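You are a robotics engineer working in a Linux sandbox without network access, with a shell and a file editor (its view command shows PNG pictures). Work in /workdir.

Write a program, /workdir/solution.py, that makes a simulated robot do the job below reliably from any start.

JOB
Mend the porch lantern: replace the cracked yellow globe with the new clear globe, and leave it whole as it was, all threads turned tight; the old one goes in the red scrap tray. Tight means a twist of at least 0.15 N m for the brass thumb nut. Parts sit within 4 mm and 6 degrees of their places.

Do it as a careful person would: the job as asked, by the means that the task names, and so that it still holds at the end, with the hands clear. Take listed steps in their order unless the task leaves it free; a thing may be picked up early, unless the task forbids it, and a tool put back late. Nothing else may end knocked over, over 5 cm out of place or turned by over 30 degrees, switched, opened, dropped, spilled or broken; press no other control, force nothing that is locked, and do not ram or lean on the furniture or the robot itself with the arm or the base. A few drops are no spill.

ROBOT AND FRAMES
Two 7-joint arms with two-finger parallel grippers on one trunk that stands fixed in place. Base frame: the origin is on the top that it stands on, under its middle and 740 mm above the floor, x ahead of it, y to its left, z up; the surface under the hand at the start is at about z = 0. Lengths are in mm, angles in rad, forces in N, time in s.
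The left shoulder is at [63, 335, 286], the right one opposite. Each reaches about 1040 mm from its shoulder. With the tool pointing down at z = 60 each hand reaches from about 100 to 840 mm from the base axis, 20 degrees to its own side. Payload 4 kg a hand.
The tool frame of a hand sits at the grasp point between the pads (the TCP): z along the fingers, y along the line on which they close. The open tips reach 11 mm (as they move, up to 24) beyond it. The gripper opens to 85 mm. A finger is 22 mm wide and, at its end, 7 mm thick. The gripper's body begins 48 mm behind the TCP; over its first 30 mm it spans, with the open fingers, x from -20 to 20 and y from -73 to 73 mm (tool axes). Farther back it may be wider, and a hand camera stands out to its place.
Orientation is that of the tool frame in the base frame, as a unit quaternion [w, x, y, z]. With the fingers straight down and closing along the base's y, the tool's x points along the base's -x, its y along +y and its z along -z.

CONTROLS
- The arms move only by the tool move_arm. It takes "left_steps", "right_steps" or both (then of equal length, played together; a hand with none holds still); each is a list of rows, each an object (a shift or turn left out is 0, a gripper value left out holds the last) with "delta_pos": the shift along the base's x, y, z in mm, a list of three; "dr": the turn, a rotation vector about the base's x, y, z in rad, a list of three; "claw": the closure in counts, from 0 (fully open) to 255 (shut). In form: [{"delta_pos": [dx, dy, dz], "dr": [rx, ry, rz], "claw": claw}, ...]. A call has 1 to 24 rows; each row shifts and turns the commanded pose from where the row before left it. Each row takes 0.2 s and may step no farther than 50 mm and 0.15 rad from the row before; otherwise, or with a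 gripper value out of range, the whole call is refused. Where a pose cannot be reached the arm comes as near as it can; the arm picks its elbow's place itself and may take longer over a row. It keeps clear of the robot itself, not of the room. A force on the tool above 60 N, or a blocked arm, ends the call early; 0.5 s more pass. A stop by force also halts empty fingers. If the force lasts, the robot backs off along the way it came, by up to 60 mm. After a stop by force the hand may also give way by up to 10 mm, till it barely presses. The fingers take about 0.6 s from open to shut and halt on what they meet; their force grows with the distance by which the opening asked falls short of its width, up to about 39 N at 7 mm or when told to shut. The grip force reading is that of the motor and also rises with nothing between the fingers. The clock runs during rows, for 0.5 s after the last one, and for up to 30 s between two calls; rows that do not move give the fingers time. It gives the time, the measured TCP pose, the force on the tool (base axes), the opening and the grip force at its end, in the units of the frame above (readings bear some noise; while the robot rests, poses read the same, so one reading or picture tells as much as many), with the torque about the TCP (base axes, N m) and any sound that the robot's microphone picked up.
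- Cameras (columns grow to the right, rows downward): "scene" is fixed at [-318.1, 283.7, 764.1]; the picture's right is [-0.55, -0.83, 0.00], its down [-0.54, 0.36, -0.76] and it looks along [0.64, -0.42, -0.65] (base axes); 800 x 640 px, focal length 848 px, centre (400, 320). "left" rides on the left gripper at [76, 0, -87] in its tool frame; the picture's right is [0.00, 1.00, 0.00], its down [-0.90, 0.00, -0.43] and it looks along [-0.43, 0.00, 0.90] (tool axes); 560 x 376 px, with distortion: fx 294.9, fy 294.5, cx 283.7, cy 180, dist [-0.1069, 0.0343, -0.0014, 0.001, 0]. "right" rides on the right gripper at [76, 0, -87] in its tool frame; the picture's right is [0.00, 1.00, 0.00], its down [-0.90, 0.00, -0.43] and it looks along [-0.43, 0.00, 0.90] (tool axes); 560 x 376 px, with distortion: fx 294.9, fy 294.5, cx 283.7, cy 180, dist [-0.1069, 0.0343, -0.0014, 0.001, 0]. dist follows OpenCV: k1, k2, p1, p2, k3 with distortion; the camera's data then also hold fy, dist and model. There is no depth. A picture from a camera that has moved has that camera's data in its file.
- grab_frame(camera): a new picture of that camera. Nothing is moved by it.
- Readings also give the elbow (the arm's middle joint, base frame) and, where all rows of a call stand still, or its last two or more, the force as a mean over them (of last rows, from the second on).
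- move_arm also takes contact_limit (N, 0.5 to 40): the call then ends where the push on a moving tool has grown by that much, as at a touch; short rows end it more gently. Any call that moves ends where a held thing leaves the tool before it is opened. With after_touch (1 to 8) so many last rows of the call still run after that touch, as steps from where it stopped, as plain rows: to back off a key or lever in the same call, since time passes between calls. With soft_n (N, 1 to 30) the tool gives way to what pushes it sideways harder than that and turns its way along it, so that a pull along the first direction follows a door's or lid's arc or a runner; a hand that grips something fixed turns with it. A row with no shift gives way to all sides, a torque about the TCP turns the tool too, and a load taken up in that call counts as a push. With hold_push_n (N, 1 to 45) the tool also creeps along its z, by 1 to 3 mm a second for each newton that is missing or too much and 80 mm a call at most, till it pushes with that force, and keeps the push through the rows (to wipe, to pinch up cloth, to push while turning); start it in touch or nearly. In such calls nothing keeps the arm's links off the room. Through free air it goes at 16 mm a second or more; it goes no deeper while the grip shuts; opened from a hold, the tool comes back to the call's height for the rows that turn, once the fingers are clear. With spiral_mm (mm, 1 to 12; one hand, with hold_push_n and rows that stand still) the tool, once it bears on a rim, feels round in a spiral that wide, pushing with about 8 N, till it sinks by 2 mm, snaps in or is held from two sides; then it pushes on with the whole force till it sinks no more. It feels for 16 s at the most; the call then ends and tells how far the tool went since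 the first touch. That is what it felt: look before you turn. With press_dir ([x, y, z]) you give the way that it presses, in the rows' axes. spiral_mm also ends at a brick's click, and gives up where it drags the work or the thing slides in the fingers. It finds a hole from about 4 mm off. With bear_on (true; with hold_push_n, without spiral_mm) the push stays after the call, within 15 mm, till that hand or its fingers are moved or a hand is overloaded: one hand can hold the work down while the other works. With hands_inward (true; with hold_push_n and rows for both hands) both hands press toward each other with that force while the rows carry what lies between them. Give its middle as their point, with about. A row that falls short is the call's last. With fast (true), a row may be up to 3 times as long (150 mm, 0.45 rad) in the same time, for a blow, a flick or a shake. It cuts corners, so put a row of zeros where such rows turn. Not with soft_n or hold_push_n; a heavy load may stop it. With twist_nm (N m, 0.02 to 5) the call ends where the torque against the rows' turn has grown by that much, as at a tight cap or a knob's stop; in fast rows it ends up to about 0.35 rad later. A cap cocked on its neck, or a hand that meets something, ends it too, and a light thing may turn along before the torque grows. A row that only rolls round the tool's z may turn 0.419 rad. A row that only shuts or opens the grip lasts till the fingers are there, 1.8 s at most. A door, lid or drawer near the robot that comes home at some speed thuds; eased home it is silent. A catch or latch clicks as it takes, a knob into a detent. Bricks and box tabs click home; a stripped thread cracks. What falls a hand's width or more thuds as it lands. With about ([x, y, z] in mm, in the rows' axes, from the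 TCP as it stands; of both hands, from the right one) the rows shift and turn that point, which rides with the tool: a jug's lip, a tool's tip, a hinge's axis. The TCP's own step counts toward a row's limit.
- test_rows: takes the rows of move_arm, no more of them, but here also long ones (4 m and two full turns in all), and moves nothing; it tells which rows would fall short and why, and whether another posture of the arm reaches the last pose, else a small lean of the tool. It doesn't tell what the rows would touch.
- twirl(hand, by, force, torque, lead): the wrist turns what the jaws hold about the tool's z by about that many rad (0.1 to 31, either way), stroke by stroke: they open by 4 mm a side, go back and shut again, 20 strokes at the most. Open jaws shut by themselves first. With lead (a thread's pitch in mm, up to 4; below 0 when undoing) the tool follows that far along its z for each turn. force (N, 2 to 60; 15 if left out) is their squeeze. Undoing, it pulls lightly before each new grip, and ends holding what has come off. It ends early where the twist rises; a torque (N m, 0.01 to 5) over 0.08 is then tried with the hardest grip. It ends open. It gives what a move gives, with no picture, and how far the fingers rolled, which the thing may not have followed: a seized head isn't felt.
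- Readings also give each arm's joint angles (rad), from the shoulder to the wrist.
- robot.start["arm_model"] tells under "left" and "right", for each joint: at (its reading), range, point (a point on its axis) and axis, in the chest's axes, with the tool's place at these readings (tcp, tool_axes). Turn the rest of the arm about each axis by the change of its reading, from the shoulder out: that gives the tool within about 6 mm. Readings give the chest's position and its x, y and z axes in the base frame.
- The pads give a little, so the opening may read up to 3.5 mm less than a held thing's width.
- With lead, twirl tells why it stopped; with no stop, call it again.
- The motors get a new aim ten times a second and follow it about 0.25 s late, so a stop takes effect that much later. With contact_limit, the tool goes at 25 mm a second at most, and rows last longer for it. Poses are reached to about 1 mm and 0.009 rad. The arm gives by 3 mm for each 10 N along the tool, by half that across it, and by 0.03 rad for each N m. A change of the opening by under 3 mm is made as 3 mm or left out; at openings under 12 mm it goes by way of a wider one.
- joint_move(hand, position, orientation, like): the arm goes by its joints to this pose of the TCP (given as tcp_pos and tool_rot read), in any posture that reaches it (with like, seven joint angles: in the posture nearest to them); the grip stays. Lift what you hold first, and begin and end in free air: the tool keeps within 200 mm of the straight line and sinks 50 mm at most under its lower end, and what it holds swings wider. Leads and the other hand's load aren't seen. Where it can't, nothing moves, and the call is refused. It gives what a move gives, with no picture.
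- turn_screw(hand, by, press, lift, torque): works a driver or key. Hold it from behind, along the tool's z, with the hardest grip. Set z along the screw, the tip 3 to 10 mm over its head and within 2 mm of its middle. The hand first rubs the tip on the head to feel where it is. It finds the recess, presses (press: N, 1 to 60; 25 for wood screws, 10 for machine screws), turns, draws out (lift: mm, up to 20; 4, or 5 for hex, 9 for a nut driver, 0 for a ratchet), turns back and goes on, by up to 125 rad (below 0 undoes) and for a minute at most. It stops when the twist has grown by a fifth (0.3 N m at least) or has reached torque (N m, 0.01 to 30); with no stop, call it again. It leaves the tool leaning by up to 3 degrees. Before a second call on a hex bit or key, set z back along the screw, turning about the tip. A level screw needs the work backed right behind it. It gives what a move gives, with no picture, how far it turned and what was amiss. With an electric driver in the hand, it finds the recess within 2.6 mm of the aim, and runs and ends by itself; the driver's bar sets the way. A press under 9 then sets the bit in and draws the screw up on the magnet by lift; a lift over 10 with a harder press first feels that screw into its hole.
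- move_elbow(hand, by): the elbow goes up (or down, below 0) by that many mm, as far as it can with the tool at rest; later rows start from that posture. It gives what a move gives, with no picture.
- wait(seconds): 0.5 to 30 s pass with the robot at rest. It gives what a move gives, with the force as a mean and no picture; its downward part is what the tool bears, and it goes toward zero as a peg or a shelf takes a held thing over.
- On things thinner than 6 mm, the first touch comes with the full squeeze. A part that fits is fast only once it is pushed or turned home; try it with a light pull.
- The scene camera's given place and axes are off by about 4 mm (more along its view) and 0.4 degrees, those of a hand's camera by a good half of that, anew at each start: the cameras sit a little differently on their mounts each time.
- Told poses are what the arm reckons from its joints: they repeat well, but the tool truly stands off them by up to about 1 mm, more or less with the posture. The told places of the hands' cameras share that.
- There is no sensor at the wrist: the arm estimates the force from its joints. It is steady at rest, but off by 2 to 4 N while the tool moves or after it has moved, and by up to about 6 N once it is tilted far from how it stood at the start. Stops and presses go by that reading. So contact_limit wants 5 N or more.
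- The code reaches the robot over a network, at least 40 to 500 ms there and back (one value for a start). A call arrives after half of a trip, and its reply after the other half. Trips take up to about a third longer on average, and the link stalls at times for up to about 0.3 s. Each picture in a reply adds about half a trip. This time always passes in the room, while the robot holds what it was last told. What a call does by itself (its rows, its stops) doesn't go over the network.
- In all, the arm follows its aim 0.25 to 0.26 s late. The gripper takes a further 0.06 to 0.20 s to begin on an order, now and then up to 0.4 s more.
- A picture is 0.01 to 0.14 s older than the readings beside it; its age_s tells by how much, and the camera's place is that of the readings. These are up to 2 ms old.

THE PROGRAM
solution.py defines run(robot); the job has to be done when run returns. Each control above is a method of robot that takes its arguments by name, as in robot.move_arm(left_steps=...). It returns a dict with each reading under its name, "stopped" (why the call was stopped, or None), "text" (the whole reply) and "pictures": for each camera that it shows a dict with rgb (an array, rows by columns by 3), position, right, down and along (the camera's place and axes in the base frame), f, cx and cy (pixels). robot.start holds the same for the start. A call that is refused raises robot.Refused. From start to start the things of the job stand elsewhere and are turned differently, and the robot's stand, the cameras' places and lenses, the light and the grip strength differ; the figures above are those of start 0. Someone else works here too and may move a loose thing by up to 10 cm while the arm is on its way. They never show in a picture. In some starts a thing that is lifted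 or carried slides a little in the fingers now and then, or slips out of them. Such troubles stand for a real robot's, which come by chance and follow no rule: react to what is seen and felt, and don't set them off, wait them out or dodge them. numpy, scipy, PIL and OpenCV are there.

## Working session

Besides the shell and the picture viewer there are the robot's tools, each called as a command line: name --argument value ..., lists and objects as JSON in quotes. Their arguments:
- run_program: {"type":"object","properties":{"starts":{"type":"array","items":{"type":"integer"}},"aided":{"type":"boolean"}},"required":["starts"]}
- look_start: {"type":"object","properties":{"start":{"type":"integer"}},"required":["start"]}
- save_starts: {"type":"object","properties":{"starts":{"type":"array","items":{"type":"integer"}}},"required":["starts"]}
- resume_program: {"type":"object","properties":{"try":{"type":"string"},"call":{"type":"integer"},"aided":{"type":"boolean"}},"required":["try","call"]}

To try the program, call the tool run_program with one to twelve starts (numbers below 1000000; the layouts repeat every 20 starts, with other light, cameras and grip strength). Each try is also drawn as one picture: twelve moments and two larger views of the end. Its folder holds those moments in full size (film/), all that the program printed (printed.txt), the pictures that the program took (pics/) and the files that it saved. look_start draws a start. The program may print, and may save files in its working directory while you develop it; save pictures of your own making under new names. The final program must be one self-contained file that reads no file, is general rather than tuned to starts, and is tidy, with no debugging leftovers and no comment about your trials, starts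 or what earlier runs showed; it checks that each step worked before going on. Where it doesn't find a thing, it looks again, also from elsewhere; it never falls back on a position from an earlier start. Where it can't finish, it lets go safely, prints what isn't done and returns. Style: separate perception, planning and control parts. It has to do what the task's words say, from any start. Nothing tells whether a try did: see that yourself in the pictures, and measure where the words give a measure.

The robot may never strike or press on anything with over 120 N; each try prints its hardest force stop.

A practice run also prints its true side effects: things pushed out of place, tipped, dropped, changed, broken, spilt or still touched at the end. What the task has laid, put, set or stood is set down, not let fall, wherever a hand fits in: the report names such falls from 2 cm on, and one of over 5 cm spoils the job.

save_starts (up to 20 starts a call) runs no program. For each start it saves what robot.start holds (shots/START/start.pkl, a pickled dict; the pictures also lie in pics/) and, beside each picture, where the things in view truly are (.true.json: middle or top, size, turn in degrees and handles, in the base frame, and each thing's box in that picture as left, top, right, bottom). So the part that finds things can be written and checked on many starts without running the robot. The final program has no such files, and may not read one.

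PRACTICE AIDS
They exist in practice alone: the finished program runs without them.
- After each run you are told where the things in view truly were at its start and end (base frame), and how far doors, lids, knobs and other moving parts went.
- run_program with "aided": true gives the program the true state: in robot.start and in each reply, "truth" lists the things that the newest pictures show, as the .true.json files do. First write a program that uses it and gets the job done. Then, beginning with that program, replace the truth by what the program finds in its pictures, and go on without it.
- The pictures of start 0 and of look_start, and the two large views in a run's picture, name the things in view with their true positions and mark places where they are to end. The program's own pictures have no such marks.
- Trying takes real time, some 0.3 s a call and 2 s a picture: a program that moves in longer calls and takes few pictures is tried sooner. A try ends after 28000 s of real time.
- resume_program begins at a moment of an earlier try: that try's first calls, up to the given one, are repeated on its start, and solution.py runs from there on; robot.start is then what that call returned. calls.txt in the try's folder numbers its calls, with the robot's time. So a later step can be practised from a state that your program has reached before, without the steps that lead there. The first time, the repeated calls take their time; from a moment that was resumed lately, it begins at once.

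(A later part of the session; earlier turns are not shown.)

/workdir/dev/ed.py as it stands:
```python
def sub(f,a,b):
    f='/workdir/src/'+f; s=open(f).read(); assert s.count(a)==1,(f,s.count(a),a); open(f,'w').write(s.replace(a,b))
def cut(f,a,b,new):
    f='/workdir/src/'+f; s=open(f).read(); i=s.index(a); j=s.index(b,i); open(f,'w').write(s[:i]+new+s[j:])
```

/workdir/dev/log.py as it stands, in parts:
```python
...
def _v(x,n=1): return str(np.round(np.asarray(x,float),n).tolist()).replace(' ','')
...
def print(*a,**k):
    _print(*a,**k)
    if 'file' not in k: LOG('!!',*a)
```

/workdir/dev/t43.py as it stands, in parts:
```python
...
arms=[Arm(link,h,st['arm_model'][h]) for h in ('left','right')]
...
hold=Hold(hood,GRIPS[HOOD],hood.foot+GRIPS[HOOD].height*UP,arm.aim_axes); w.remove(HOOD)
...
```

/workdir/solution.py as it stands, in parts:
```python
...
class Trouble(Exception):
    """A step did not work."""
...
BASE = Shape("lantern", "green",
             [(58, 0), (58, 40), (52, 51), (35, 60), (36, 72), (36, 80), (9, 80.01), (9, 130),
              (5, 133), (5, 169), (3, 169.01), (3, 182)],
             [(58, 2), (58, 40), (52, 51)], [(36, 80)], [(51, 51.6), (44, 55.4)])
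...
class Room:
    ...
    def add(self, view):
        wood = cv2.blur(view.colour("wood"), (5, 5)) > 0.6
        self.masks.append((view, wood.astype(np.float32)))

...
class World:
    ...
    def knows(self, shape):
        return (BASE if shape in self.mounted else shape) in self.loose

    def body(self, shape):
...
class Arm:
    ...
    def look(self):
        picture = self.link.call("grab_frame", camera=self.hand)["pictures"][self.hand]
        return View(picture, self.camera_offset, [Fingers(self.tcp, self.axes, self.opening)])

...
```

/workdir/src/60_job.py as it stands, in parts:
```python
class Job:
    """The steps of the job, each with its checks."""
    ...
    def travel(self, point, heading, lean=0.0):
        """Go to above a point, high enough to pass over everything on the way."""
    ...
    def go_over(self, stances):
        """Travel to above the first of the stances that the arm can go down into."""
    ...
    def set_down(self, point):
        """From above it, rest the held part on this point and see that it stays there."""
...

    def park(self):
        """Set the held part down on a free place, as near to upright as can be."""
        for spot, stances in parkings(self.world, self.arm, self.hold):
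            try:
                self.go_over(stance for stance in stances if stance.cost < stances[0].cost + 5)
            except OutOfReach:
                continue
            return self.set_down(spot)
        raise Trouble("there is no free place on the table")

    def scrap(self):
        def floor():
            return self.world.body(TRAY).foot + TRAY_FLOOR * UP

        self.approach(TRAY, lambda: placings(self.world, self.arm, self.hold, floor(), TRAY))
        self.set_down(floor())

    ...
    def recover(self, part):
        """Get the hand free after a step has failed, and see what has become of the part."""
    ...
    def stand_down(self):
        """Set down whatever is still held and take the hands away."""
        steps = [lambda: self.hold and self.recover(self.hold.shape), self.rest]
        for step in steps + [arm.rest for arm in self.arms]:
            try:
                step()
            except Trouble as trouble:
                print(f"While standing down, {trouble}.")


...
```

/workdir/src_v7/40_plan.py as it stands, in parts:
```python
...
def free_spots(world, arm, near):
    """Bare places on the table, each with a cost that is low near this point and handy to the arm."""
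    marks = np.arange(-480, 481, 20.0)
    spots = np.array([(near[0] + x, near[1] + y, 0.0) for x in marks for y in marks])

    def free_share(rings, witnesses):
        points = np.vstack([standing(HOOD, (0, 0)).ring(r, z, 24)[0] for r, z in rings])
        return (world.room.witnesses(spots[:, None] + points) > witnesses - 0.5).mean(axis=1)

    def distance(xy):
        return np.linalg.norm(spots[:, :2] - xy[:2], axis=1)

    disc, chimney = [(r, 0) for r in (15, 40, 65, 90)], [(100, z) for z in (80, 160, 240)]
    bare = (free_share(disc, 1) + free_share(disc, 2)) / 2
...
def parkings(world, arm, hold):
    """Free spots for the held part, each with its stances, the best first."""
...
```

View /workdir/viz/a.png

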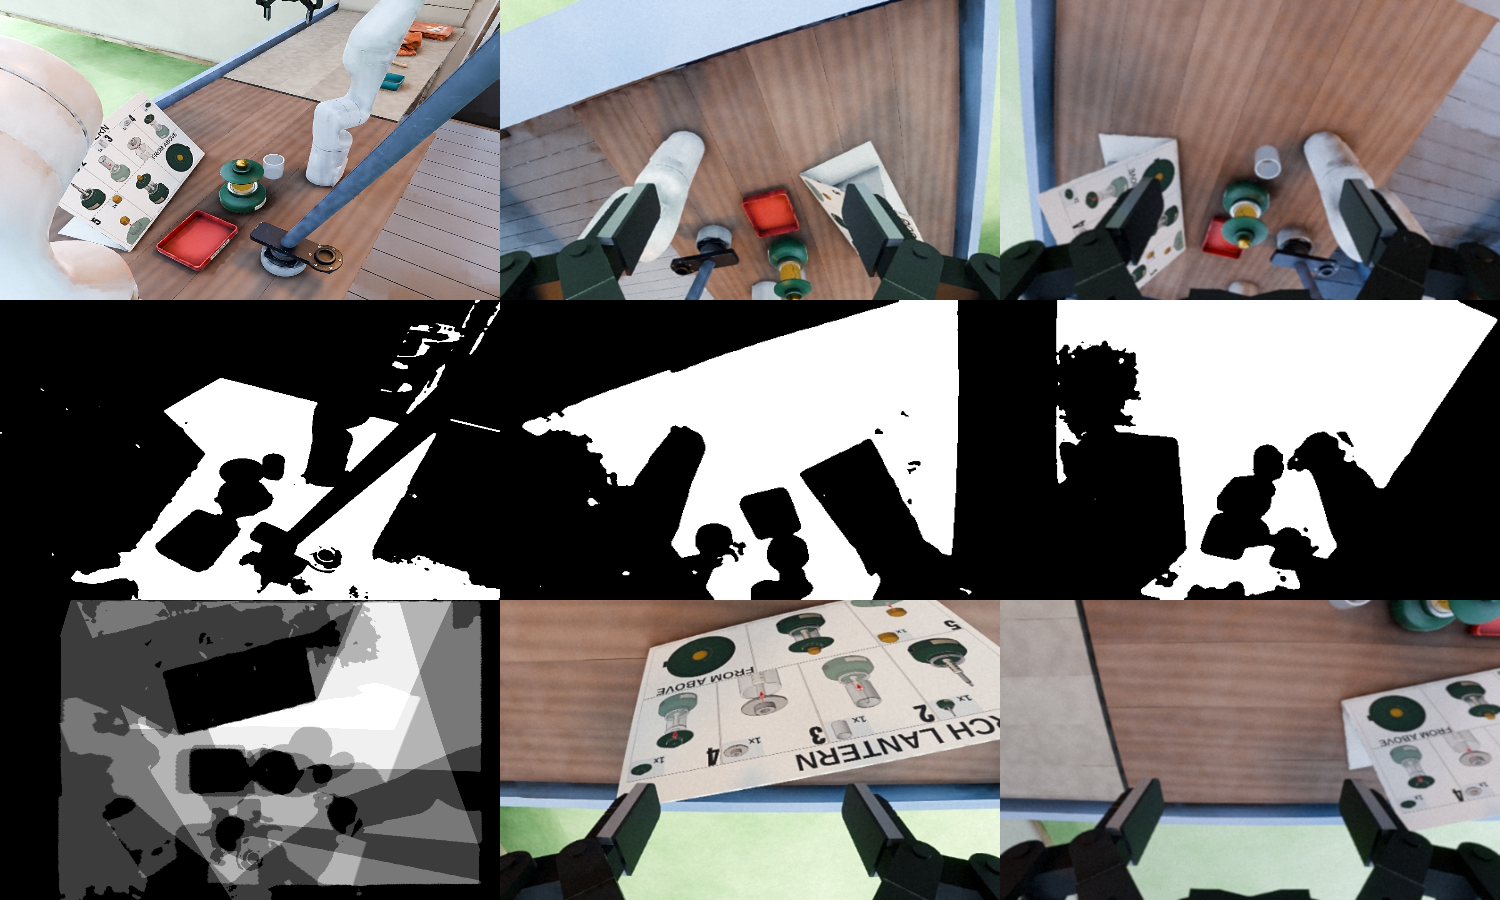

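```bash
cd /workdir && cat dev/t22.py; grep -n "wood" src/*.py; sed -n 1,140p src/20_view.py
```

```text
__name__='x'
exec(open('/workdir/dev/t4.py').read())
import types,json; __name__='__main__'
from multiprocessing import Pool
def leaf(s):
    for f in glob.glob('/workdir/shots/%d/pics/*true.json'%(s%20)):
        J=json.load(open(f)); J=J if isinstance(J,list) else J['things']
        for t in J:
            if 'leaf' in t['name']: return t
def tent(t):
    u,v=np.meshgrid(np.linspace(-210,210,60),np.linspace(-1,1,61)); R=turn(UP*np.radians(t['yaw']))
    return np.stack([u,v*96,265*(1-abs(v))],-1).reshape(-1,3)@R.T+[*t['centre'][:2],0]
def clear(st,P,opening):
    q=(P-st.tcp)@st.axes; best=1e9
    for h in (0,40,80,120,200):   # the way down
        q=(P-st.tcp-h*UP)@st.axes
        d=np.hypot(np.hypot(q[:,0],q[:,1]),q[:,2]-np.clip(q[:,2],-310,-95))-48
        g=np.linalg.norm(q-np.clip(q,[-20,-73,-78],[20,73,-10]),axis=1); c=np.linalg.norm(q-np.clip(q,[50,-25,-115],[100,25,-62]),axis=1)
        best=min(best,d.min(),g.min(),c.min())
    return best
def one(s):
    vs,T,st=survey_views(s); rng=np.random.default_rng(s); t=leaf(s)
    if not t: return []
    P=tent(t); J=Job(types.SimpleNamespace(start=st)); w=J.world
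    for v in vs: w.room.add(v)
    w.loose[BASE]=standing(BASE,T['lantern hood']['centre'])
    w.loose[TRAY]=Body(TRAY,np.array([*T['scrap']['top'][:2],0.]),turn(UP*np.radians(T['scrap']['yaw'])))
    w.mounted=[NEW_GLOBE,REFLECTOR,HOOD]; out=[]
    for k in range(5):
        while 1:
            xy=rng.uniform([150,-450],[520,450])
            if min(b.gap(np.array([*xy,5.])) for b in w.bodies())>25 and np.linalg.norm(P[P[:,2]<120,:2]-xy,axis=1).min()>25 and abs(((np.array([*xy,0])-t['centre'])@turn(UP*np.radians(t['yaw'])))[1])>96 or False: 
                if np.linalg.norm(w.fixtures-xy,axis=1).min()>100: break
        w.put(resting(NUT,np.array([*xy,0.]),rng.integers(1,3),rng.uniform(-3,3))); w.fallen.add(NUT)
        try: A=J.arm=J.handiest_arm(NUT,None)
        except Trouble: out.append((s,'NONE',xy.round())); continue
        g=grasps(w,A,NUT,2.7)[0]; b=w.body(NUT)
        if b.quarters==1: w.put(resting(NUT,b.middle,1,g.heading)); b=w.body(NUT)
        H=Hold(b,grip_for(b),g.tcp,g.axes); w.remove(NUT); A.aim,A.aim_axes=g.tcp,g.axes; lean,q=nearest_upright(H)
        PK=parkings(w,A,H); n=0
        if not PK: out.append((s,'NOSPOT')); continue
        sp,S=PK[0]
        out.append((s,A.hand[0],xy.round(),'Q%d'%b.quarters,'grasp l%.2f c%.0f clear %.0f'%(g.lean,g.cost,clear(g,P,46)),'| spot',n,sp[:2].round(),'l%.2f c%.1f clear %.0f'%(lean,S[0].cost,clear(S[0],P,46)),min(clear(g,P,46),clear(S[0],P,46))))
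    return out
with Pool(2) as p: R=sum(p.map(one,range(20,40)),[])
for r in R:
    if len(r)<5 or r[-1]<40 or float(r[8].split()[1][1:])>8: print(*r)
print(len(R))
src/20_view.py:9:    """A picture with its camera, balanced so that the table's wood has a standard colour."""
src/20_view.py:24:        """Begin with the picture's warmest part; the gains then settle on what looks like wood."""
src/20_view.py:28:            wood = (r < 1.75 * g) & (b > 0.7 * g) & (g > 25)
src/20_view.py:29:            if wood.any():
src/20_view.py:30:                wood &= r > g * (min(1.15, np.percentile((r / g)[wood], 80)) if first else 1.22)
src/20_view.py:31:                wood &= (b < 1.08 * g) & (first | (g < 1.35 * WOOD[1]))
src/20_view.py:32:            if wood.mean() > 0.01:
src/20_view.py:33:                gains = WOOD / np.median(samples[wood], axis=0)
src/20_view.py:58:            "wood": lambda: np.minimum.reduce([r / g - 1.17, 1.62 - r / g, b / g - 0.76,
src/30_find.py:62:        total += coloured ** 2 * (0.2 + share(view, "wood", surround))
src/30_find.py:82:    """Free space: a point is free where a camera sees past it to the table's wood."""
src/30_find.py:88:        wood = cv2.blur(view.colour("wood"), (5, 5)) > 0.6
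src/30_find.py:89:        self.masks.append((view, wood.astype(np.float32)))
# ======================================================================================
# Perception
# ======================================================================================

WOOD = np.array([150.0, 112.0, 100.0], np.float32)


class View:
    """A picture with its camera, balanced so that the table's wood has a standard colour."""

    def __init__(self, picture, offset=(0, 0, 0), blinds=()):
        self.axes = np.column_stack([picture["right"], picture["down"], picture["along"]])
        self.eye = np.asarray(picture["position"], float) + self.axes @ np.asarray(offset, float)
        self.focal = np.float32([picture["f"], picture.get("fy", picture["f"])])
        self.centre = np.float32([picture["cx"], picture["cy"]])
        self.distortion = np.float32(picture.get("dist", np.zeros(5)))
        self.blinds = list(blinds)
        self.usable = np.pad(np.ones(np.subtract(picture["rgb"].shape[:2], 6), np.float32), 3)
        self.rgb = self._balanced(cv2.GaussianBlur(picture["rgb"].astype(np.float32), (0, 0), 0.7))
        self.edges, self.colour = functools.cache(self._edges), functools.cache(self._colour)

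    @staticmethod
    def _balanced(rgb):
        """Begin with the picture's warmest part; the gains then settle on what looks like wood."""
        samples, gains = (rgb[::4, ::4] + 1).reshape(-1, 3), np.ones(3, np.float32)
        for first in (True, False, False, False):
            r, g, b = (samples * gains).T
            wood = (r < 1.75 * g) & (b > 0.7 * g) & (g > 25)
            if wood.any():
                wood &= r > g * (min(1.15, np.percentile((r / g)[wood], 80)) if first else 1.22)
                wood &= (b < 1.08 * g) & (first | (g < 1.35 * WOOD[1]))
            if wood.mean() > 0.01:
                gains = WOOD / np.median(samples[wood], axis=0)
        return rgb * gains

    def _edges(self, by_hue):
        """The gradient's structure tensor; that of the hue is free of the highlights on brass."""
        image = self.rgb
        if by_hue:
            r, g, b = np.moveaxis(image + 3, 2, 0)
            image = 250 * np.clip(2 * (b + 8) / (r + g), 0.4, 0.75)[..., None]
        gx, gy = (np.atleast_3d(cv2.Sobel(image, cv2.CV_32F, *order, scale=1 / 8))
                  for order in ((1, 0), (0, 1)))
        return np.dstack([(gx * gx).mean(2), (gx * gy).mean(2), (gy * gy).mean(2)])

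    def _colour(self, name):
        """Where the picture has this colour, from 0 to 1."""
        r, g, b = np.moveaxis(self.rgb + 4, 2, 0)
        margins = {
            "green": lambda: np.minimum(g / r - 1.1, g / b - 0.9),
            "yellow": lambda: np.minimum(0.74 - (b + 6) / g, g / r - 0.38),
            "brass": lambda: np.maximum(margins["yellow"](),
                                        np.minimum.reduce([r / WOOD[0] - 1.6, r / g - 1.02, g / b - 1])),
            "red": lambda: np.minimum(r / g - 1.85, b / g - 0.4),
            "pale": lambda: np.minimum.reduce([b / r - 0.85, 1.22 - g / r, g / WOOD[1] - 1.15]),
            "white": lambda: np.minimum.reduce([g / r - 0.77, 1.22 - g / r, b / g - 0.8,
                                                g / WOOD[1] - 1.2]),
            "wood": lambda: np.minimum.reduce([r / g - 1.17, 1.62 - r / g, b / g - 0.76,
                                               1.08 - b / g, g / WOOD[1] - 0.35,
                                               1.65 - g / WOOD[1]]) * 3,
        }
        return np.clip(0.5 + margins[name]() / 0.1, 0, 1).astype(np.float32)

    def project(self, points):
        x, y, depth = (self.axes.T @ (points - self.eye).reshape(-1, 3).T).astype(np.float32)
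        depth = np.maximum(depth, 1)
        x, y = x / depth, y / depth
        k1, k2, p1, p2, k3 = self.distortion
        r2 = np.minimum(x * x + y * y, 3)
        gain = 1 + r2 * (k1 + r2 * (k2 + r2 * k3)) + 2 * p1 * y + 2 * p2 * x
        column = (x * gain + p2 * r2) * self.focal[0] + self.centre[0]
        row = (y * gain + p1 * r2) * self.focal[1] + self.centre[1]
        return np.stack([column, row], axis=-1).reshape(*points.shape[:-1], 2)

    def sample(self, image, points):
        """The image's values at a two-dimensional array of points in space."""
        return cv2.remap(image, self.project(points), None, cv2.INTER_LINEAR)

    def blot_out(self, body):
        """From now on, disregard the part of the picture that this body covers."""
        skin = np.vstack([body.ring(r + 1.5, z)[0] for r, z in body.shape.profile])
        cv2.fillConvexPoly(self.usable, cv2.convexHull(self.project(skin).astype(np.int32)), 0)

    def sees(self, points, bodies=()):
        """Which points lie in the picture, hidden neither by the bodies nor by the own hand."""
        seen = self.sample(self.usable, points[None])[0] > 0.5
        steps = np.concatenate([np.arange(1, 30, 1.5), np.arange(30, 260, 2.5)])
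        rays = points[:, None] + steps[:, None] * unit(self.eye - points)[:, None]
        for body in [*bodies, *self.blinds]:
            seen &= ~body.contains(rays).any(axis=1)
        return seen


@dataclass
class Fingers:
    """The room that a hand's fingers take up, as far as they hide things from its camera."""
    tcp: np.ndarray
    axes: np.ndarray
    opening: float

    def contains(self, points):
        x, y, z = np.moveaxis((points - self.tcp) @ self.axes, -1, 0)
        side = np.abs(y) - self.opening / 2
        pads = (np.abs(x) < 13) & (side > -1.5) & (side < 16) & (z < tip_reach(self.opening) + 2)
        links = (np.abs(x) < 20) & (side > -3) & (np.abs(y) < 78) & (z < -8)
        return pads | links | ((np.abs(x) < 30) & (np.abs(y) < 78) & (z < -46))


def tip_reach(opening):
    """How far the fingertips reach beyond the TCP."""
    return float(np.interp(opening, [0, 26, 44, 56, 70, 85], [24, 23.5, 22, 20, 16.5, 11]))


def outline(view, body):
    """Points and tangents along the body's edges as this view would show them."""
    rim = np.vstack([body.ring(r, z)[0] for r, z in body.shape.contour])
    corners = rim[cv2.convexHull(view.project(rim), returnPoints=False)[:, 0]]
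    corners = np.vstack([corners, corners[:1]])
    run = np.linalg.norm(np.diff(view.project(corners), axis=0), axis=1)
    run = np.concatenate([[0], np.cumsum(run)])

    def along(marks):
        return np.column_stack([np.interp(marks, run, c, period=run[-1]) for c in corners.T])

    marks = np.linspace(0, run[-1], 80, endpoint=False)
    pieces = [(along(marks), unit(along(marks + 0.5) - along(marks - 0.5) + 1e-9))]
    pieces += [body.ring(r, z, int(16 + 1.6 * r)) for r, z in body.shape.creases]
    return np.vstack([p for p, _ in pieces]), np.vstack([t for _, t in pieces])


class Match:
    """Rates how well the edges of a group of bodies lie on the edges of a picture."""

    def __init__(self, view, bodies, others, pivot, by_hue=False):
        edges = [outline(view, body) for body in bodies]
        points, tangents = np.vstack([p for p, _ in edges]), np.vstack([t for _, t in edges])
        seen = view.sees(points, [*bodies, *others])
        points, tangents = points[seen], tangents[seen]
        tx, ty = unit(view.project(points + tangents) - view.project(points - tangents) + 1e-9).T
        self.view, self.pivot, self.points = view, pivot, points
```

```bash
cd /workdir && python3 - <<'E'
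exec(open('/workdir/dev/ed.py').read())
cut('60_job.py','    def park(self):','    def scrap(self):','''    def over_free_place(self):
        """Travel to above a free place for the held part. Gives that place, or None."""
        for spot, stances in parkings(self.world, self.arm, self.hold):
            with contextlib.suppress(OutOfReach):
                self.go_over(stance for stance in stances if stance.cost < stances[0].cost + 5)
                return spot
        return None

    def park(self):
        """Set the held part down on a free place, as near to upright as can be."""
        if (spot := self.over_free_place()) is None:
            # Look for more bare places, from above the arm's own side of the table.
            for heading in (-1.2, 0.0, 1.2):
                self.travel(self.arm.shoulder + [330, 0, 0], heading)
                self.world.room.add(self.arm.look())
            if (spot := self.over_free_place()) is None:
                raise Trouble("there is no free place on the table")
        self.set_down(spot)

''')
sub('60_job.py','''        """Set down whatever is still held and take the hands away."""
        steps = [lambda: self.hold and self.recover(self.hold.shape), self.rest]
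''','''        """Set down whatever is still held, in the tray if need be, and take the hands away."""
        steps = [lambda: self.hold and self.recover(self.hold.shape),
                 lambda: self.hold and self.scrap(), self.rest]
''')
sub('40_plan.py','''    marks = np.arange(-480, 481, 20.0)
    spots = np.array([(near[0] + x, near[1] + y, 0.0) for x in marks for y in marks])
''','''    spots = np.array([(near[0] + x, near[1] + y, 0.0)
                      for x in range(-480, 481, 20) for y in range(-700, 701, 20)])
''')
E
cat > dev/x12.py <<'E'
# make every park look for room first, except in the layout where that happens by itself
_park=Job.park
def park(self):
    room=self.world.room; saved=list(room.masks)
    natural=math.dist(self.world.body(BASE).foot[:2],(188,-125))<8 if self.world.knows(BASE) else True
    if not natural: room.masks=[saved[1+self.arms.index(self.arm)]]
    n=len(room.masks); name=self.hold.shape.name; shape=self.hold.shape
    try: _park(self)
    finally:
        print('park',name,self.arm.hand,'looked' if len(room.masks)>n else 'known',_v(self.world.body(shape).foot,0) if self.world.knows(shape) else None)
        if not natural: room.masks=saved+room.masks[n:]
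Job.park=park
E
python3 dev/t43.py | head -22; cat src/*.py > solution.py;  python3 dev/chk.py | grep -v "unused local"; cat src/*.py dev/log.py dev/x12.py > solution.py
```

```text
[array([ 60. , 330. , 285.6]), array([  60. , -330. ,  285.6])] [array([280. , 470. , 475.6]), array([ 280. , -470. ,  475.6])]
lantern [ 188. -125.    0.]
scrap tray [187.  57.   0.]
clear globe [ 182. -267.    0.]
brass thumb nut [ 368. -224.   -0.]
cracked globe [ 188. -125.   72.]
reflector [ 188. -125.  141.]
left
  [328. 415.] 17.6 strain 172 23 0.1
  [ 468. -285.] 30.6 strain 1000 0 []
  [ 508. -345.] 31.5 strain 1000 0 []
  [ 548. -405.] 36.6 strain 1000 0 []
  [ 428. -685.] 38.6 strain 1000 0 []
  [ 548. -485.] 38.7 strain 1000 0 []
  [ 508. -605.] 38.8 strain 1000 0 []
  [ 568. -565.] 45.0 strain 1000 0 []
  [ 608. -445.] 46.6 strain 1000 0 []
  [ 508. -685.] 49.0 strain 1000 0 []
  [ 588. -345.] 49.3 strain 1000 0 []
  [ 568. -645.] 50.7 strain 1000 0 []
  [ 628. -525.] 54.5 strain 1000 0 []
  [ 648. -385.] 58.7 strain 1000 0 []
1726 lines
```

```bash
cd /workdir && python3 - <<'E'
import cv2,numpy as np
ims=[]
for s in (148,149,150,151,152,153,154,155,157,158,159):
    im=cv2.imread('runs/030_start%d/film.png'%s)[600:,60:580]
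    im=cv2.resize(im,(470,362)); cv2.putText(im,str(s),(5,22),0,0.8,(0,0,255),2); ims.append(im)
ims.append(np.zeros_like(ims[0]))
cv2.imwrite('viz/b.png',np.vstack([np.hstack(ims[i:i+4]) for i in (0,4,8)]))
E
```

```text
(no output)
```

View /workdir/viz/b.png

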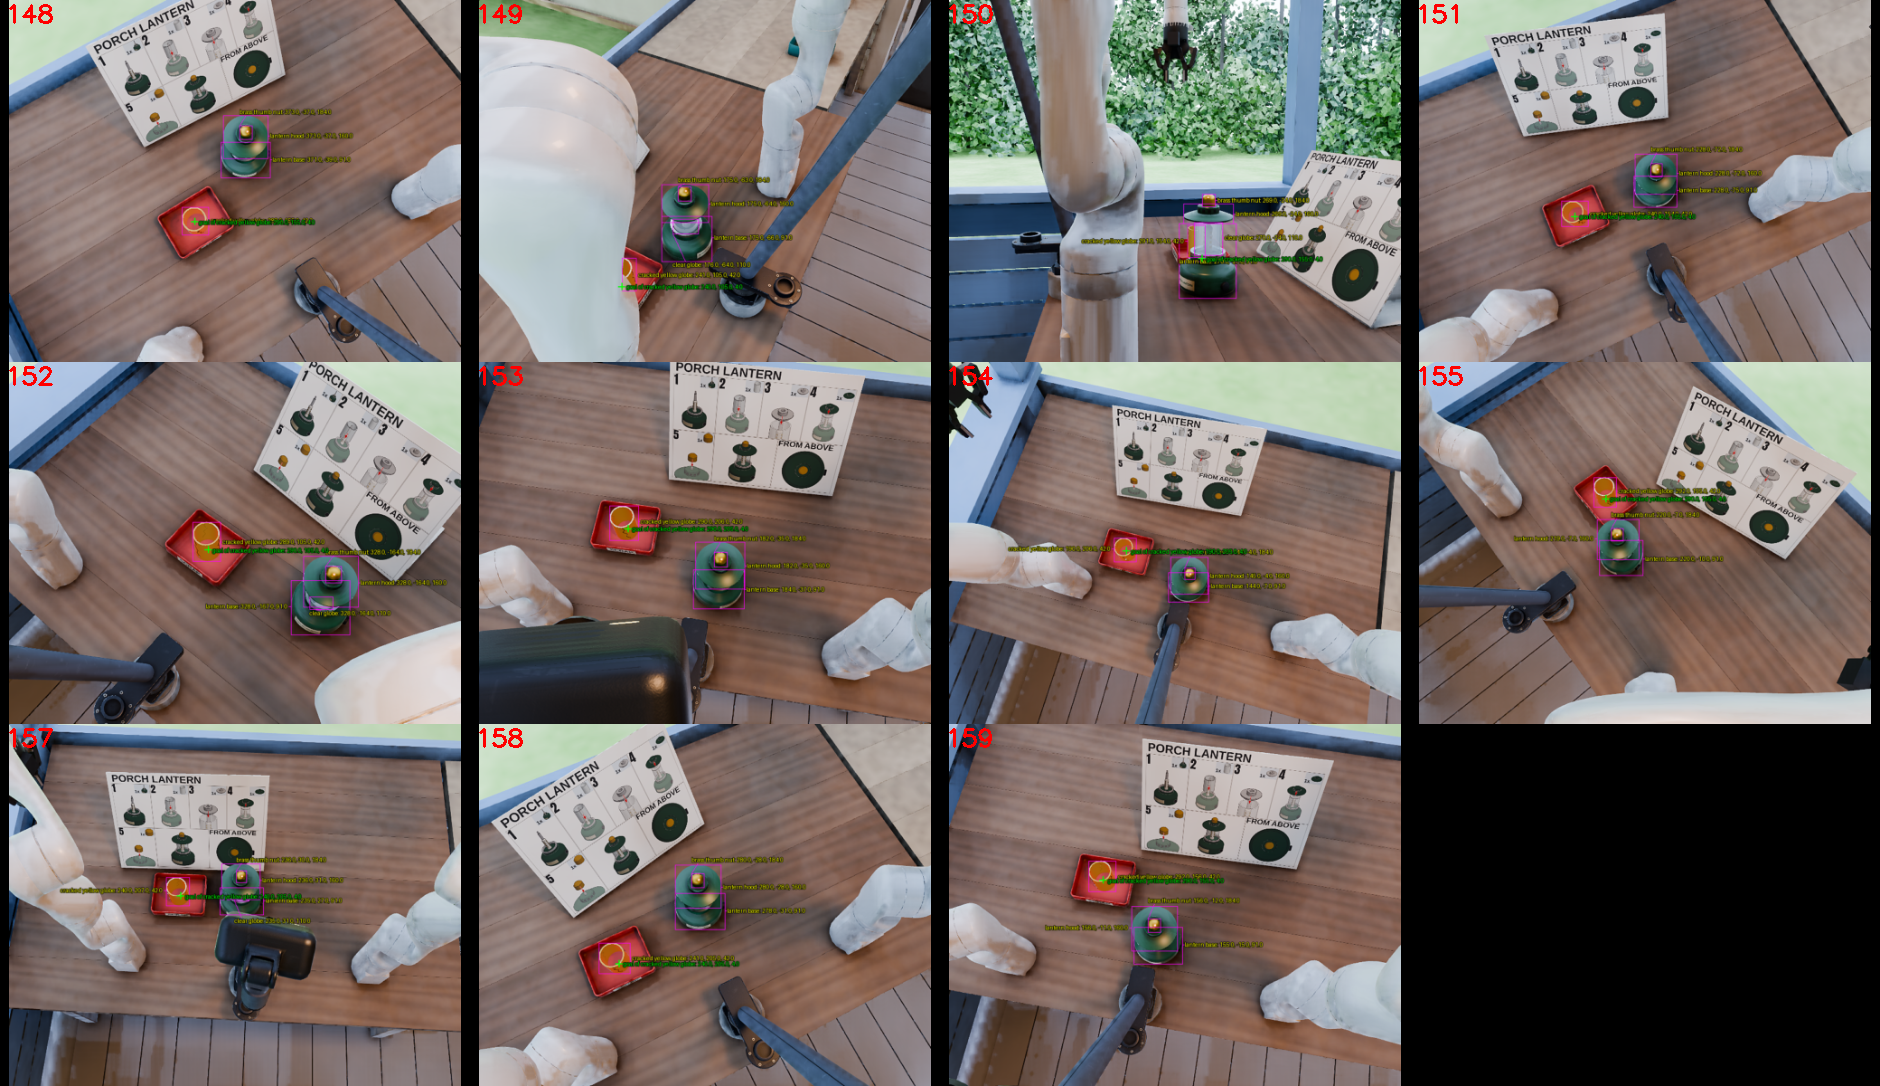

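run_program --starts '[156,116,148,149,153,154,157,159,143,147]' --aided true

```text
start 156: the program ran to its end; ended at 717 s after 305 calls; force stops 0; side effects: none; picture: runs/031_start156/film.png
truly, at the start (base frame, mm): lantern base middle [188.0, -128.0, 91.0], turned -87.0 degrees; clear globe middle [182.0, -267.0, 38.0], turned -169.0 degrees; lantern hood middle [188.0, -125.0, 161.0], turned -87.0 degrees; brass thumb nut middle [188.0, -125.0, 184.0], turned -87.0 degrees; cracked yellow globe middle [188.0, -125.0, 110.0], turned -87.0 degrees; scrap top [190.0, 55.0, 4.0], turned -90.0 degrees; lantern leaflet middle [441.0, -17.0, 133.0], turned -76.0 degrees
truly, at the end (base frame, mm): lantern base middle [188.0, -130.0, 91.0], turned -87.0 degrees; clear globe middle [188.0, -127.0, 110.0], turned 166.0 degrees; lantern hood middle [188.0, -127.0, 160.0], turned -112.0 degrees; brass thumb nut middle [188.0, -127.0, 184.0], turned 129.0 degrees; cracked yellow globe middle [190.0, 55.0, 42.0], turned -163.0 degrees
park brass thumb nut left known [328.0,415.0,-0.0]
park hood left looked [348.0,294.0,0.0]
park reflector left known [428.0,414.0,0.0]
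The lantern is mended.

start 116: the program ran to its end; ended at 774 s after 314 calls; force stops 0; side effects: none; picture: runs/031_start116/film.png
truly, at the start (base frame, mm): lantern base middle [188.0, -128.0, 91.0], turned -87.0 degrees; clear globe middle [182.0, -267.0, 38.0], turned -169.0 degrees; lantern hood middle [188.0, -125.0, 161.0], turned -87.0 degrees; brass thumb nut middle [188.0, -125.0, 184.0], turned -87.0 degrees; cracked yellow globe middle [188.0, -125.0, 110.0], turned -87.0 degrees; scrap top [190.0, 55.0, 4.0], turned -90.0 degrees; lantern leaflet middle [441.0, -17.0, 133.0], turned -76.0 degrees
truly, at the end (base frame, mm): lantern base middle [189.0, -130.0, 91.0], turned -87.0 degrees; clear globe middle [189.0, -127.0, 110.0], turned 180.0 degrees; lantern hood middle [188.0, -127.0, 160.0], turned 30.0 degrees; brass thumb nut middle [189.0, -127.0, 184.0], turned 139.0 degrees; cracked yellow globe middle [190.0, 54.0, 42.0], turned 111.0 degrees; scrap top [190.0, 55.0, 4.0], turned -90.0 degrees
park brass thumb nut left known [348.0,394.0,-0.0]
park hood left known [446.0,413.0,0.0]
park reflector left known [347.0,293.0,0.0]
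The lantern is mended.

start 148: the program ran to its end; ended at 737 s after 333 calls; force stops 0; side effects: none; picture: runs/031_start148/film.png
truly, at the start (base frame, mm): lantern base middle [372.0, -41.0, 91.0], turned -122.0 degrees; clear globe middle [181.0, -29.0, 38.0], turned -53.0 degrees; lantern hood middle [374.0, -39.0, 161.0], turned -122.0 degrees; brass thumb nut middle [374.0, -39.0, 184.0], turned -122.0 degrees; cracked yellow globe middle [374.0, -39.0, 110.0], turned -122.0 degrees; scrap top [290.0, 155.0, 4.0], turned -90.0 degrees; red scrap tray middle [290.0, 155.0, 15.0], turned -90.0 degrees; lantern leaflet middle [613.0, -47.0, 133.0], turned -93.0 degrees
truly, at the end (base frame, mm): lantern base middle [371.0, -38.0, 91.0], turned -123.0 degrees; clear globe middle [372.0, -36.0, 110.0], turned 21.0 degrees; lantern hood middle [372.0, -36.0, 160.0], turned -15.0 degrees; brass thumb nut middle [372.0, -36.0, 184.0], turned 103.0 degrees; cracked yellow globe middle [290.0, 155.0, 42.0], turned -177.0 degrees; scrap top [290.0, 155.0, 4.0], turned -90.0 degrees
park brass thumb nut right looked [351.0,-278.0,-0.0]
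park hood right looked [370.0,-378.0,0.0]
park reflector right looked [290.0,-498.0,0.0]
Trying again: the fingers did not close on the hood.
The lantern is mended.

start 149: the program ran to its end; ended at 804 s after 329 calls; force stops 0; side effects: none; picture: runs/031_start149/film.png
truly, at the start (base frame, mm): lantern base middle [174.0, -66.0, 91.0], turned -98.0 degrees; clear globe middle [136.0, -197.0, 38.0], turned -179.0 degrees; lantern hood middle [174.0, -63.0, 161.0], turned -98.0 degrees; brass thumb nut middle [174.0, -63.0, 184.0], turned -98.0 degrees; cracked yellow globe middle [174.0, -63.0, 110.0], turned -98.0 degrees; scrap top [240.0, 105.0, 4.0], turned -90.0 degrees; lantern leaflet middle [491.0, -60.0, 133.0], turned -83.0 degrees
truly, at the end (base frame, mm): lantern base middle [175.0, -67.0, 91.0], turned -99.0 degrees; clear globe middle [177.0, -64.0, 110.0], turned 145.0 degrees; lantern hood middle [176.0, -64.0, 160.0], turned -30.0 degrees; brass thumb nut middle [175.0, -64.0, 184.0], turned 78.0 degrees; cracked yellow globe middle [240.0, 105.0, 42.0], turned -61.0 degrees; scrap top [240.0, 105.0, 4.0], turned -90.0 degrees
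park brass thumb nut left looked [354.0,297.0,-0.0]
park hood left looked [355.0,417.0,0.0]
park reflector left looked [455.0,316.0,0.0]
The lantern is mended.

start 153: the program ran to its end; ended at 965 s after 403 calls; force stops 0; side effects: none; picture: runs/031_start153/film.png
truly, at the start (base frame, mm): lantern base middle [184.0, -35.0, 91.0], turned -48.0 degrees; clear globe middle [348.0, -81.0, 38.0], turned -133.0 degrees; lantern hood middle [182.0, -33.0, 161.0], turned -48.0 degrees; brass thumb nut middle [182.0, -33.0, 184.0], turned -48.0 degrees; cracked yellow globe middle [182.0, -33.0, 110.0], turned -48.0 degrees; scrap top [290.0, 205.0, 4.0], turned -90.0 degrees; lantern leaflet middle [547.0, -78.0, 133.0], turned -88.0 degrees; red scrap tray middle [290.0, 205.0, 15.0], turned -90.0 degrees
truly, at the end (base frame, mm): lantern base middle [184.0, -37.0, 91.0], turned -47.0 degrees; clear globe middle [182.0, -35.0, 110.0], turned -162.0 degrees; lantern hood middle [182.0, -35.0, 160.0], turned 79.0 degrees; brass thumb nut middle [182.0, -34.0, 184.0], turned 43.0 degrees; cracked yellow globe middle [289.0, 205.0, 42.0], turned 9.0 degrees
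park brass thumb nut left looked [342.0,385.0,-0.0]
park hood left looked [303.0,486.0,0.0]
park reflector left looked [442.0,346.0,0.0]
Trying again: the left hand was stopped (stopped in row 6 (left hand): the held thing left the tool; the commanded pose is now the measured one).
park brass thumb nut right looked [280.0,-510.0,-0.0]
Trying again: the nut has slid in the fingers.
park brass thumb nut right looked [302.0,-175.0,-0.0]
The lantern is mended.

start 154: the program ran to its end; ended at 814 s after 343 calls; force stops 0; side effects: none; picture: runs/031_start154/film.png
truly, at the start (base frame, mm): lantern base middle [143.0, -5.0, 91.0], turned -87.0 degrees; clear globe middle [319.0, -53.0, 38.0], turned 82.0 degrees; lantern hood middle [142.0, -2.0, 161.0], turned -87.0 degrees; brass thumb nut middle [142.0, -2.0, 184.0], turned -87.0 degrees; scrap top [190.0, 205.0, 4.0], turned -90.0 degrees; lantern leaflet middle [484.0, 94.0, 133.0], turned -86.0 degrees; red scrap tray middle [190.0, 205.0, 15.0], turned -90.0 degrees
truly, at the end (base frame, mm): lantern base middle [143.0, -5.0, 91.0], turned -87.0 degrees; clear globe middle [143.0, -2.0, 110.0], turned 115.0 degrees; lantern hood middle [143.0, -2.0, 160.0], turned 8.0 degrees; brass thumb nut middle [143.0, -2.0, 184.0], turned 95.0 degrees; cracked yellow globe middle [191.0, 203.0, 42.0], turned -35.0 degrees; scrap top [190.0, 205.0, 4.0], turned -90.0 degrees
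park brass thumb nut left looked [322.0,437.0,-0.0]
park hood left looked [342.0,338.0,0.0]
park reflector left looked [422.0,458.0,0.0]
Trying again: the right hand was stopped (stopped in row 2 (right hand): the held thing left the tool; the commanded pose is now the measured one).
The lantern is mended.

start 157: the program ran to its end; ended at 1108 s after 440 calls; force stops 0; side effects: none; picture: runs/031_start157/film.png
truly, at the start (base frame, mm): lantern base middle [234.0, 26.0, 91.0], turned -101.0 degrees; clear globe middle [88.0, -192.0, 38.0], turned -59.0 degrees; lantern hood middle [235.0, 29.0, 161.0], turned -101.0 degrees; brass thumb nut middle [235.0, 29.0, 184.0], turned -101.0 degrees; cracked yellow globe middle [235.0, 29.0, 110.0], turned -101.0 degrees; scrap top [240.0, 205.0, 4.0], turned -90.0 degrees; lantern leaflet middle [422.0, 177.0, 133.0], turned -89.0 degrees; red scrap tray middle [240.0, 205.0, 15.0], turned -90.0 degrees
truly, at the end (base frame, mm): lantern base middle [237.0, 26.0, 91.0], turned -100.0 degrees; clear globe middle [237.0, 30.0, 110.0], turned -165.0 degrees; lantern hood middle [237.0, 29.0, 160.0], turned -23.0 degrees; brass thumb nut middle [237.0, 29.0, 184.0], turned 41.0 degrees; cracked yellow globe middle [239.0, 208.0, 42.0], turned 150.0 degrees; scrap top [240.0, 205.0, 4.0], turned -90.0 degrees
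park brass thumb nut right looked None
Trying again: the right hand was stopped (stopped (right hand): the held thing left the tool; the commanded pose is now the measured one).
park hood right looked [316.0,-448.0,0.0]
park reflector right looked [315.0,-208.0,0.0]
Trying again: the right hand was stopped (stopped in row 11 (right hand): the held thing left the tool; the commanded pose is now the measured one).
Trying again: the right hand was stopped (stopped in row 3 (right hand): the held thing left the tool; the commanded pose is now the measured one).
park brass thumb nut right looked [320.0,-450.0,-0.0]
Trying again: the right hand was stopped (stopped (right hand): the held thing left the tool; the commanded pose is now the measured one).
The lantern is mended.

start 159: the program ran to its end; ended at 706 s after 300 calls; force stops 0; side effects: none; picture: runs/031_start159/film.png
truly, at the start (base frame, mm): lantern base middle [154.0, -14.0, 91.0], turned -100.0 degrees; clear globe middle [323.0, -86.0, 38.0], turned 60.0 degrees; lantern hood middle [155.0, -11.0, 161.0], turned -100.0 degrees; brass thumb nut middle [155.0, -11.0, 184.0], turned -100.0 degrees; scrap top [290.0, 155.0, 4.0], turned -90.0 degrees; lantern leaflet middle [500.0, -129.0, 133.0], turned -88.0 degrees; red scrap tray middle [290.0, 155.0, 15.0], turned -90.0 degrees
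truly, at the end (base frame, mm): lantern base middle [156.0, -15.0, 91.0], turned -101.0 degrees; clear globe middle [157.0, -12.0, 110.0], turned 114.0 degrees; lantern hood middle [157.0, -12.0, 160.0], turned -131.0 degrees; brass thumb nut middle [156.0, -12.0, 184.0], turned 92.0 degrees; cracked yellow globe middle [292.0, 156.0, 42.0], turned -134.0 degrees; scrap top [290.0, 155.0, 4.0], turned -90.0 degrees
park brass thumb nut left looked [335.0,389.0,-0.0]
park hood left looked [295.0,489.0,0.0]
park reflector left looked [415.0,329.0,0.0]
The lantern is mended.

start 143: the program ran to its end; ended at 599 s after 150 calls; force stops 0; side effects: lt nut on the floor; picture: runs/031_start143/film.png
truly, at the start (base frame, mm): lantern base middle [261.0, -42.0, 91.0], turned 94.0 degrees; clear globe middle [128.0, 125.0, 38.0], turned 21.0 degrees; lantern hood middle [261.0, -45.0, 161.0], turned 94.0 degrees; brass thumb nut middle [261.0, -45.0, 184.0], turned 94.0 degrees; cracked yellow globe middle [261.0, -45.0, 110.0], turned 94.0 degrees; scrap top [68.0, -140.0, 4.0], turned 97.0 degrees
truly, at the end (base frame, mm): lantern base middle [261.0, -42.0, 91.0], turned 95.0 degrees; clear globe middle [128.0, 125.0, 38.0], turned 21.0 degrees; lantern hood middle [262.0, -45.0, 161.0], turned 94.0 degrees; brass thumb nut middle [857.0, 708.0, -727.0], turned 79.0 degrees; cracked yellow globe middle [262.0, -45.0, 110.0], turned 95.0 degrees; scrap top [68.0, -140.0, 4.0], turned 97.0 degrees
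park brass thumb nut left known None
Trying again: the left hand was stopped (stopped in row 3 (left hand): the held thing left the tool; the commanded pose is now the measured one).
Trying again: the brass thumb nut is nowhere to be seen.
Trying again: the brass thumb nut is nowhere to be seen.
Trying again: the brass thumb nut is nowhere to be seen.
Stopped: the brass thumb nut could not be brought to its place. Not done: undo the thumb nut; take off the hood; take off the reflector; put the cracked globe in the scrap tray; put on the clear globe; put the reflector back; put the hood back; screw the thumb nut tight.

start 147: the program ran to its end; ended at 874 s after 378 calls; force stops 1, the hardest at 60 N; side effects: none; picture: runs/031_start147/film.png
truly, at the start (base frame, mm): lantern base middle [341.0, -177.0, 91.0], turned -102.0 degrees; clear globe middle [215.0, -245.0, 38.0], turned 61.0 degrees; lantern hood middle [342.0, -174.0, 161.0], turned -102.0 degrees; brass thumb nut middle [342.0, -174.0, 184.0], turned -102.0 degrees; cracked yellow globe middle [342.0, -174.0, 110.0], turned -102.0 degrees; scrap top [290.0, 55.0, 4.0], turned -90.0 degrees; lantern leaflet middle [563.0, -107.0, 133.0], turned -93.0 degrees
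truly, at the end (base frame, mm): lantern base middle [341.0, -175.0, 91.0], turned -102.0 degrees; clear globe middle [341.0, -172.0, 110.0], turned 75.0 degrees; lantern hood middle [341.0, -172.0, 160.0], turned -41.0 degrees; brass thumb nut middle [341.0, -172.0, 184.0], turned 2.0 degrees; cracked yellow globe middle [289.0, 55.0, 42.0], turned -114.0 degrees; scrap top [290.0, 55.0, 4.0], turned -90.0 degrees
park brass thumb nut right looked [339.0,-373.0,-0.0]
park hood right looked [320.0,-470.0,0.0]
park reflector right looked [440.0,-393.0,0.0]
Trying again: the right hand was stopped (stopped in row 9 (right hand): the held thing left the tool; the commanded pose is now the measured one).
Trying again: the left hand was stopped (stopped in row 5 (left hand): the held thing left the tool; the commanded pose is now the measured one).
Trying again: the reflector has left the fingers.
The lantern is mended.
```

```bash
cd /workdir; grep -n "left the tool" -B22 -A14 runs/031_start143/log.txt | cut -c1-230 | head -60
```

```text
48-#37 124s lm [261.8,-45.1,203.9] h2.51 F[-1,1,-0] T-0.02 o35.5/0 q-1.7,1.7 e502  
49-#38 125s lm [261.9,-45.2,203.8] h2.50 F[-0,1,0] T-0.10 o25.7/42 q-1.7,1.7 e501  
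50-#39 134s lm [261.7,-44.8,203.9] h1.62 F[0,5,12] T-0.11 o25.7/43 q-0.2,-2.8 e675 ho=12.0 
51-#40 Pl nut[262,-45,188]/-162/0
52-  see lantern [262.7,-45.4,0.0] 0.60 
53-#41 141s lm [262.6,-44.8,204.9] h2.51 F[1,1,1] T-0.10 o36.3/0 q-1.7,1.7 e492  
54-#42 142s lm [262.1,-45.3,205.1] h2.50 F[1,0,0] T-0.13 o26.1/43 q-1.7,1.7 e491  
55-#43 151s lm [261.9,-45.2,204.9] h1.62 F[-1,3,11] T-0.07 o25.7/43 q-0.3,-2.8 e675 ho=12.0 
56-#44 Pl nut[262,-45,189]/141/0
57-  see lantern [263.2,-45.3,0.0] 0.59 
58-#45 158s lm [262.7,-45.2,205.4] h2.50 F[0,2,-0] T0.04 o36.3/0 q-1.7,1.7 e492  
59-#46 160s lm [262.4,-45.4,205.5] h2.51 F[-1,2,2] T-0.14 o26.1/42 q-1.7,1.7 e493  
60-#47 168s lm [262.2,-45.2,206.0] h1.62 F[-0,3,9] T0.00 o26.1/43 q-0.3,-2.8 e675 ho=12.0 
61-#48 Pl nut[262,-45,190]/89/0
62-  see lantern [262.9,-45.1,0.0] 0.58 
63-#49 175s lm [261.9,-44.8,206.9] h2.51 F[1,0,-1] T-0.21 o35.5/0 q-1.7,1.7 e494  
64-#50 177s lm [261.8,-45.0,206.0] h2.51 F[2,0,2] T0.04 o26.1/43 q-1.7,1.7 e494  
65-#51 186s lm [262.2,-44.9,206.0] h1.62 F[-2,2,12] T-0.01 o25.7/43 q-0.3,-2.8 e675 ho=12.0 
66-  HOLD [0.2,-0.0,27.0] lean -0.00
67-#52 187s lm [262.1,-44.4,212.7] h1.62 F[0,-1,-3] T-0.18 o25.7/42 q-0.3,-2.8 e675  
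68-#53 Pl nut[262,-45,197]/39/0
69-#54 189s lm [262.0,-45.5,227.9] h1.62 F[1,2,-1] T-0.13 o25.7/43 q-0.3,-2.8 e679  
70:#56 191s lm [262.3,-44.7,355.5] h1.62 F[-1,0,-0] T-0.16 o0.0/34 q-0.3,-2.8 e691  heard: thud, thud; r3 the held thing left the tool
71-!! park brass thumb nut left known None
72:!! Trying again: the left hand was stopped (stopped in row 3 (left hand): the held thing left the tool; the commanded pose is now the measured one).
73-#57 192s lm [262.3,-44.7,355.2] h1.62 F[-1,0,-0] T-0.16 o46.0/0 q-0.3,-2.8 e691  heard: thud
74-#58 201s lj [262.3,-44.9,355.0] h-1.07 F[1,0,0] T0.10 o46.0/0 q-0.0,-0.0 e692  heard: thud
75-#59 202s lm [262.3,-44.4,264.5] h-1.07 F[0,2,1] T-0.01 o46.0/0 q-0.0,-0.0 e686  
76-#60 Pl hood[262,-45,161]/94/0 nut[857,708,-727]/79/90
77-  ONROD brass thumb nut False 0.0 0.12
78-#62 205s lm [261.9,-44.7,355.8] h-1.07 F[-0,1,-0] T-0.19 o46.0/0 q-0.0,-0.0 e692  
79-#63 210s lj [279.9,470.2,475.7] h1.25 F[2,0,-1] T-0.09 o46.0/0 q0.0,-0.7 e704  
80-#64 Ps 
81-#65 Pl 
82-#66 Pr 
83-  search brass thumb nut [('[-159.0,-32.0]', 0, 0.32), ('[284.0,5.0]', 0, 0.25), ('[-310.0,-212.0]', 0, 0.25)]
84-#67 245s rj [330.1,-149.8,354.8] h-0.21 F[-1,2,-0] T0.01 o85.0/0 q-0.1,-0.8 e706  
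85-#68 Pr 
86-#69 251s rj [329.9,-150.4,354.7] h1.39 F[1,2,-1] T-0.08 o85.0/0 q-0.1,0.8 e706  
```

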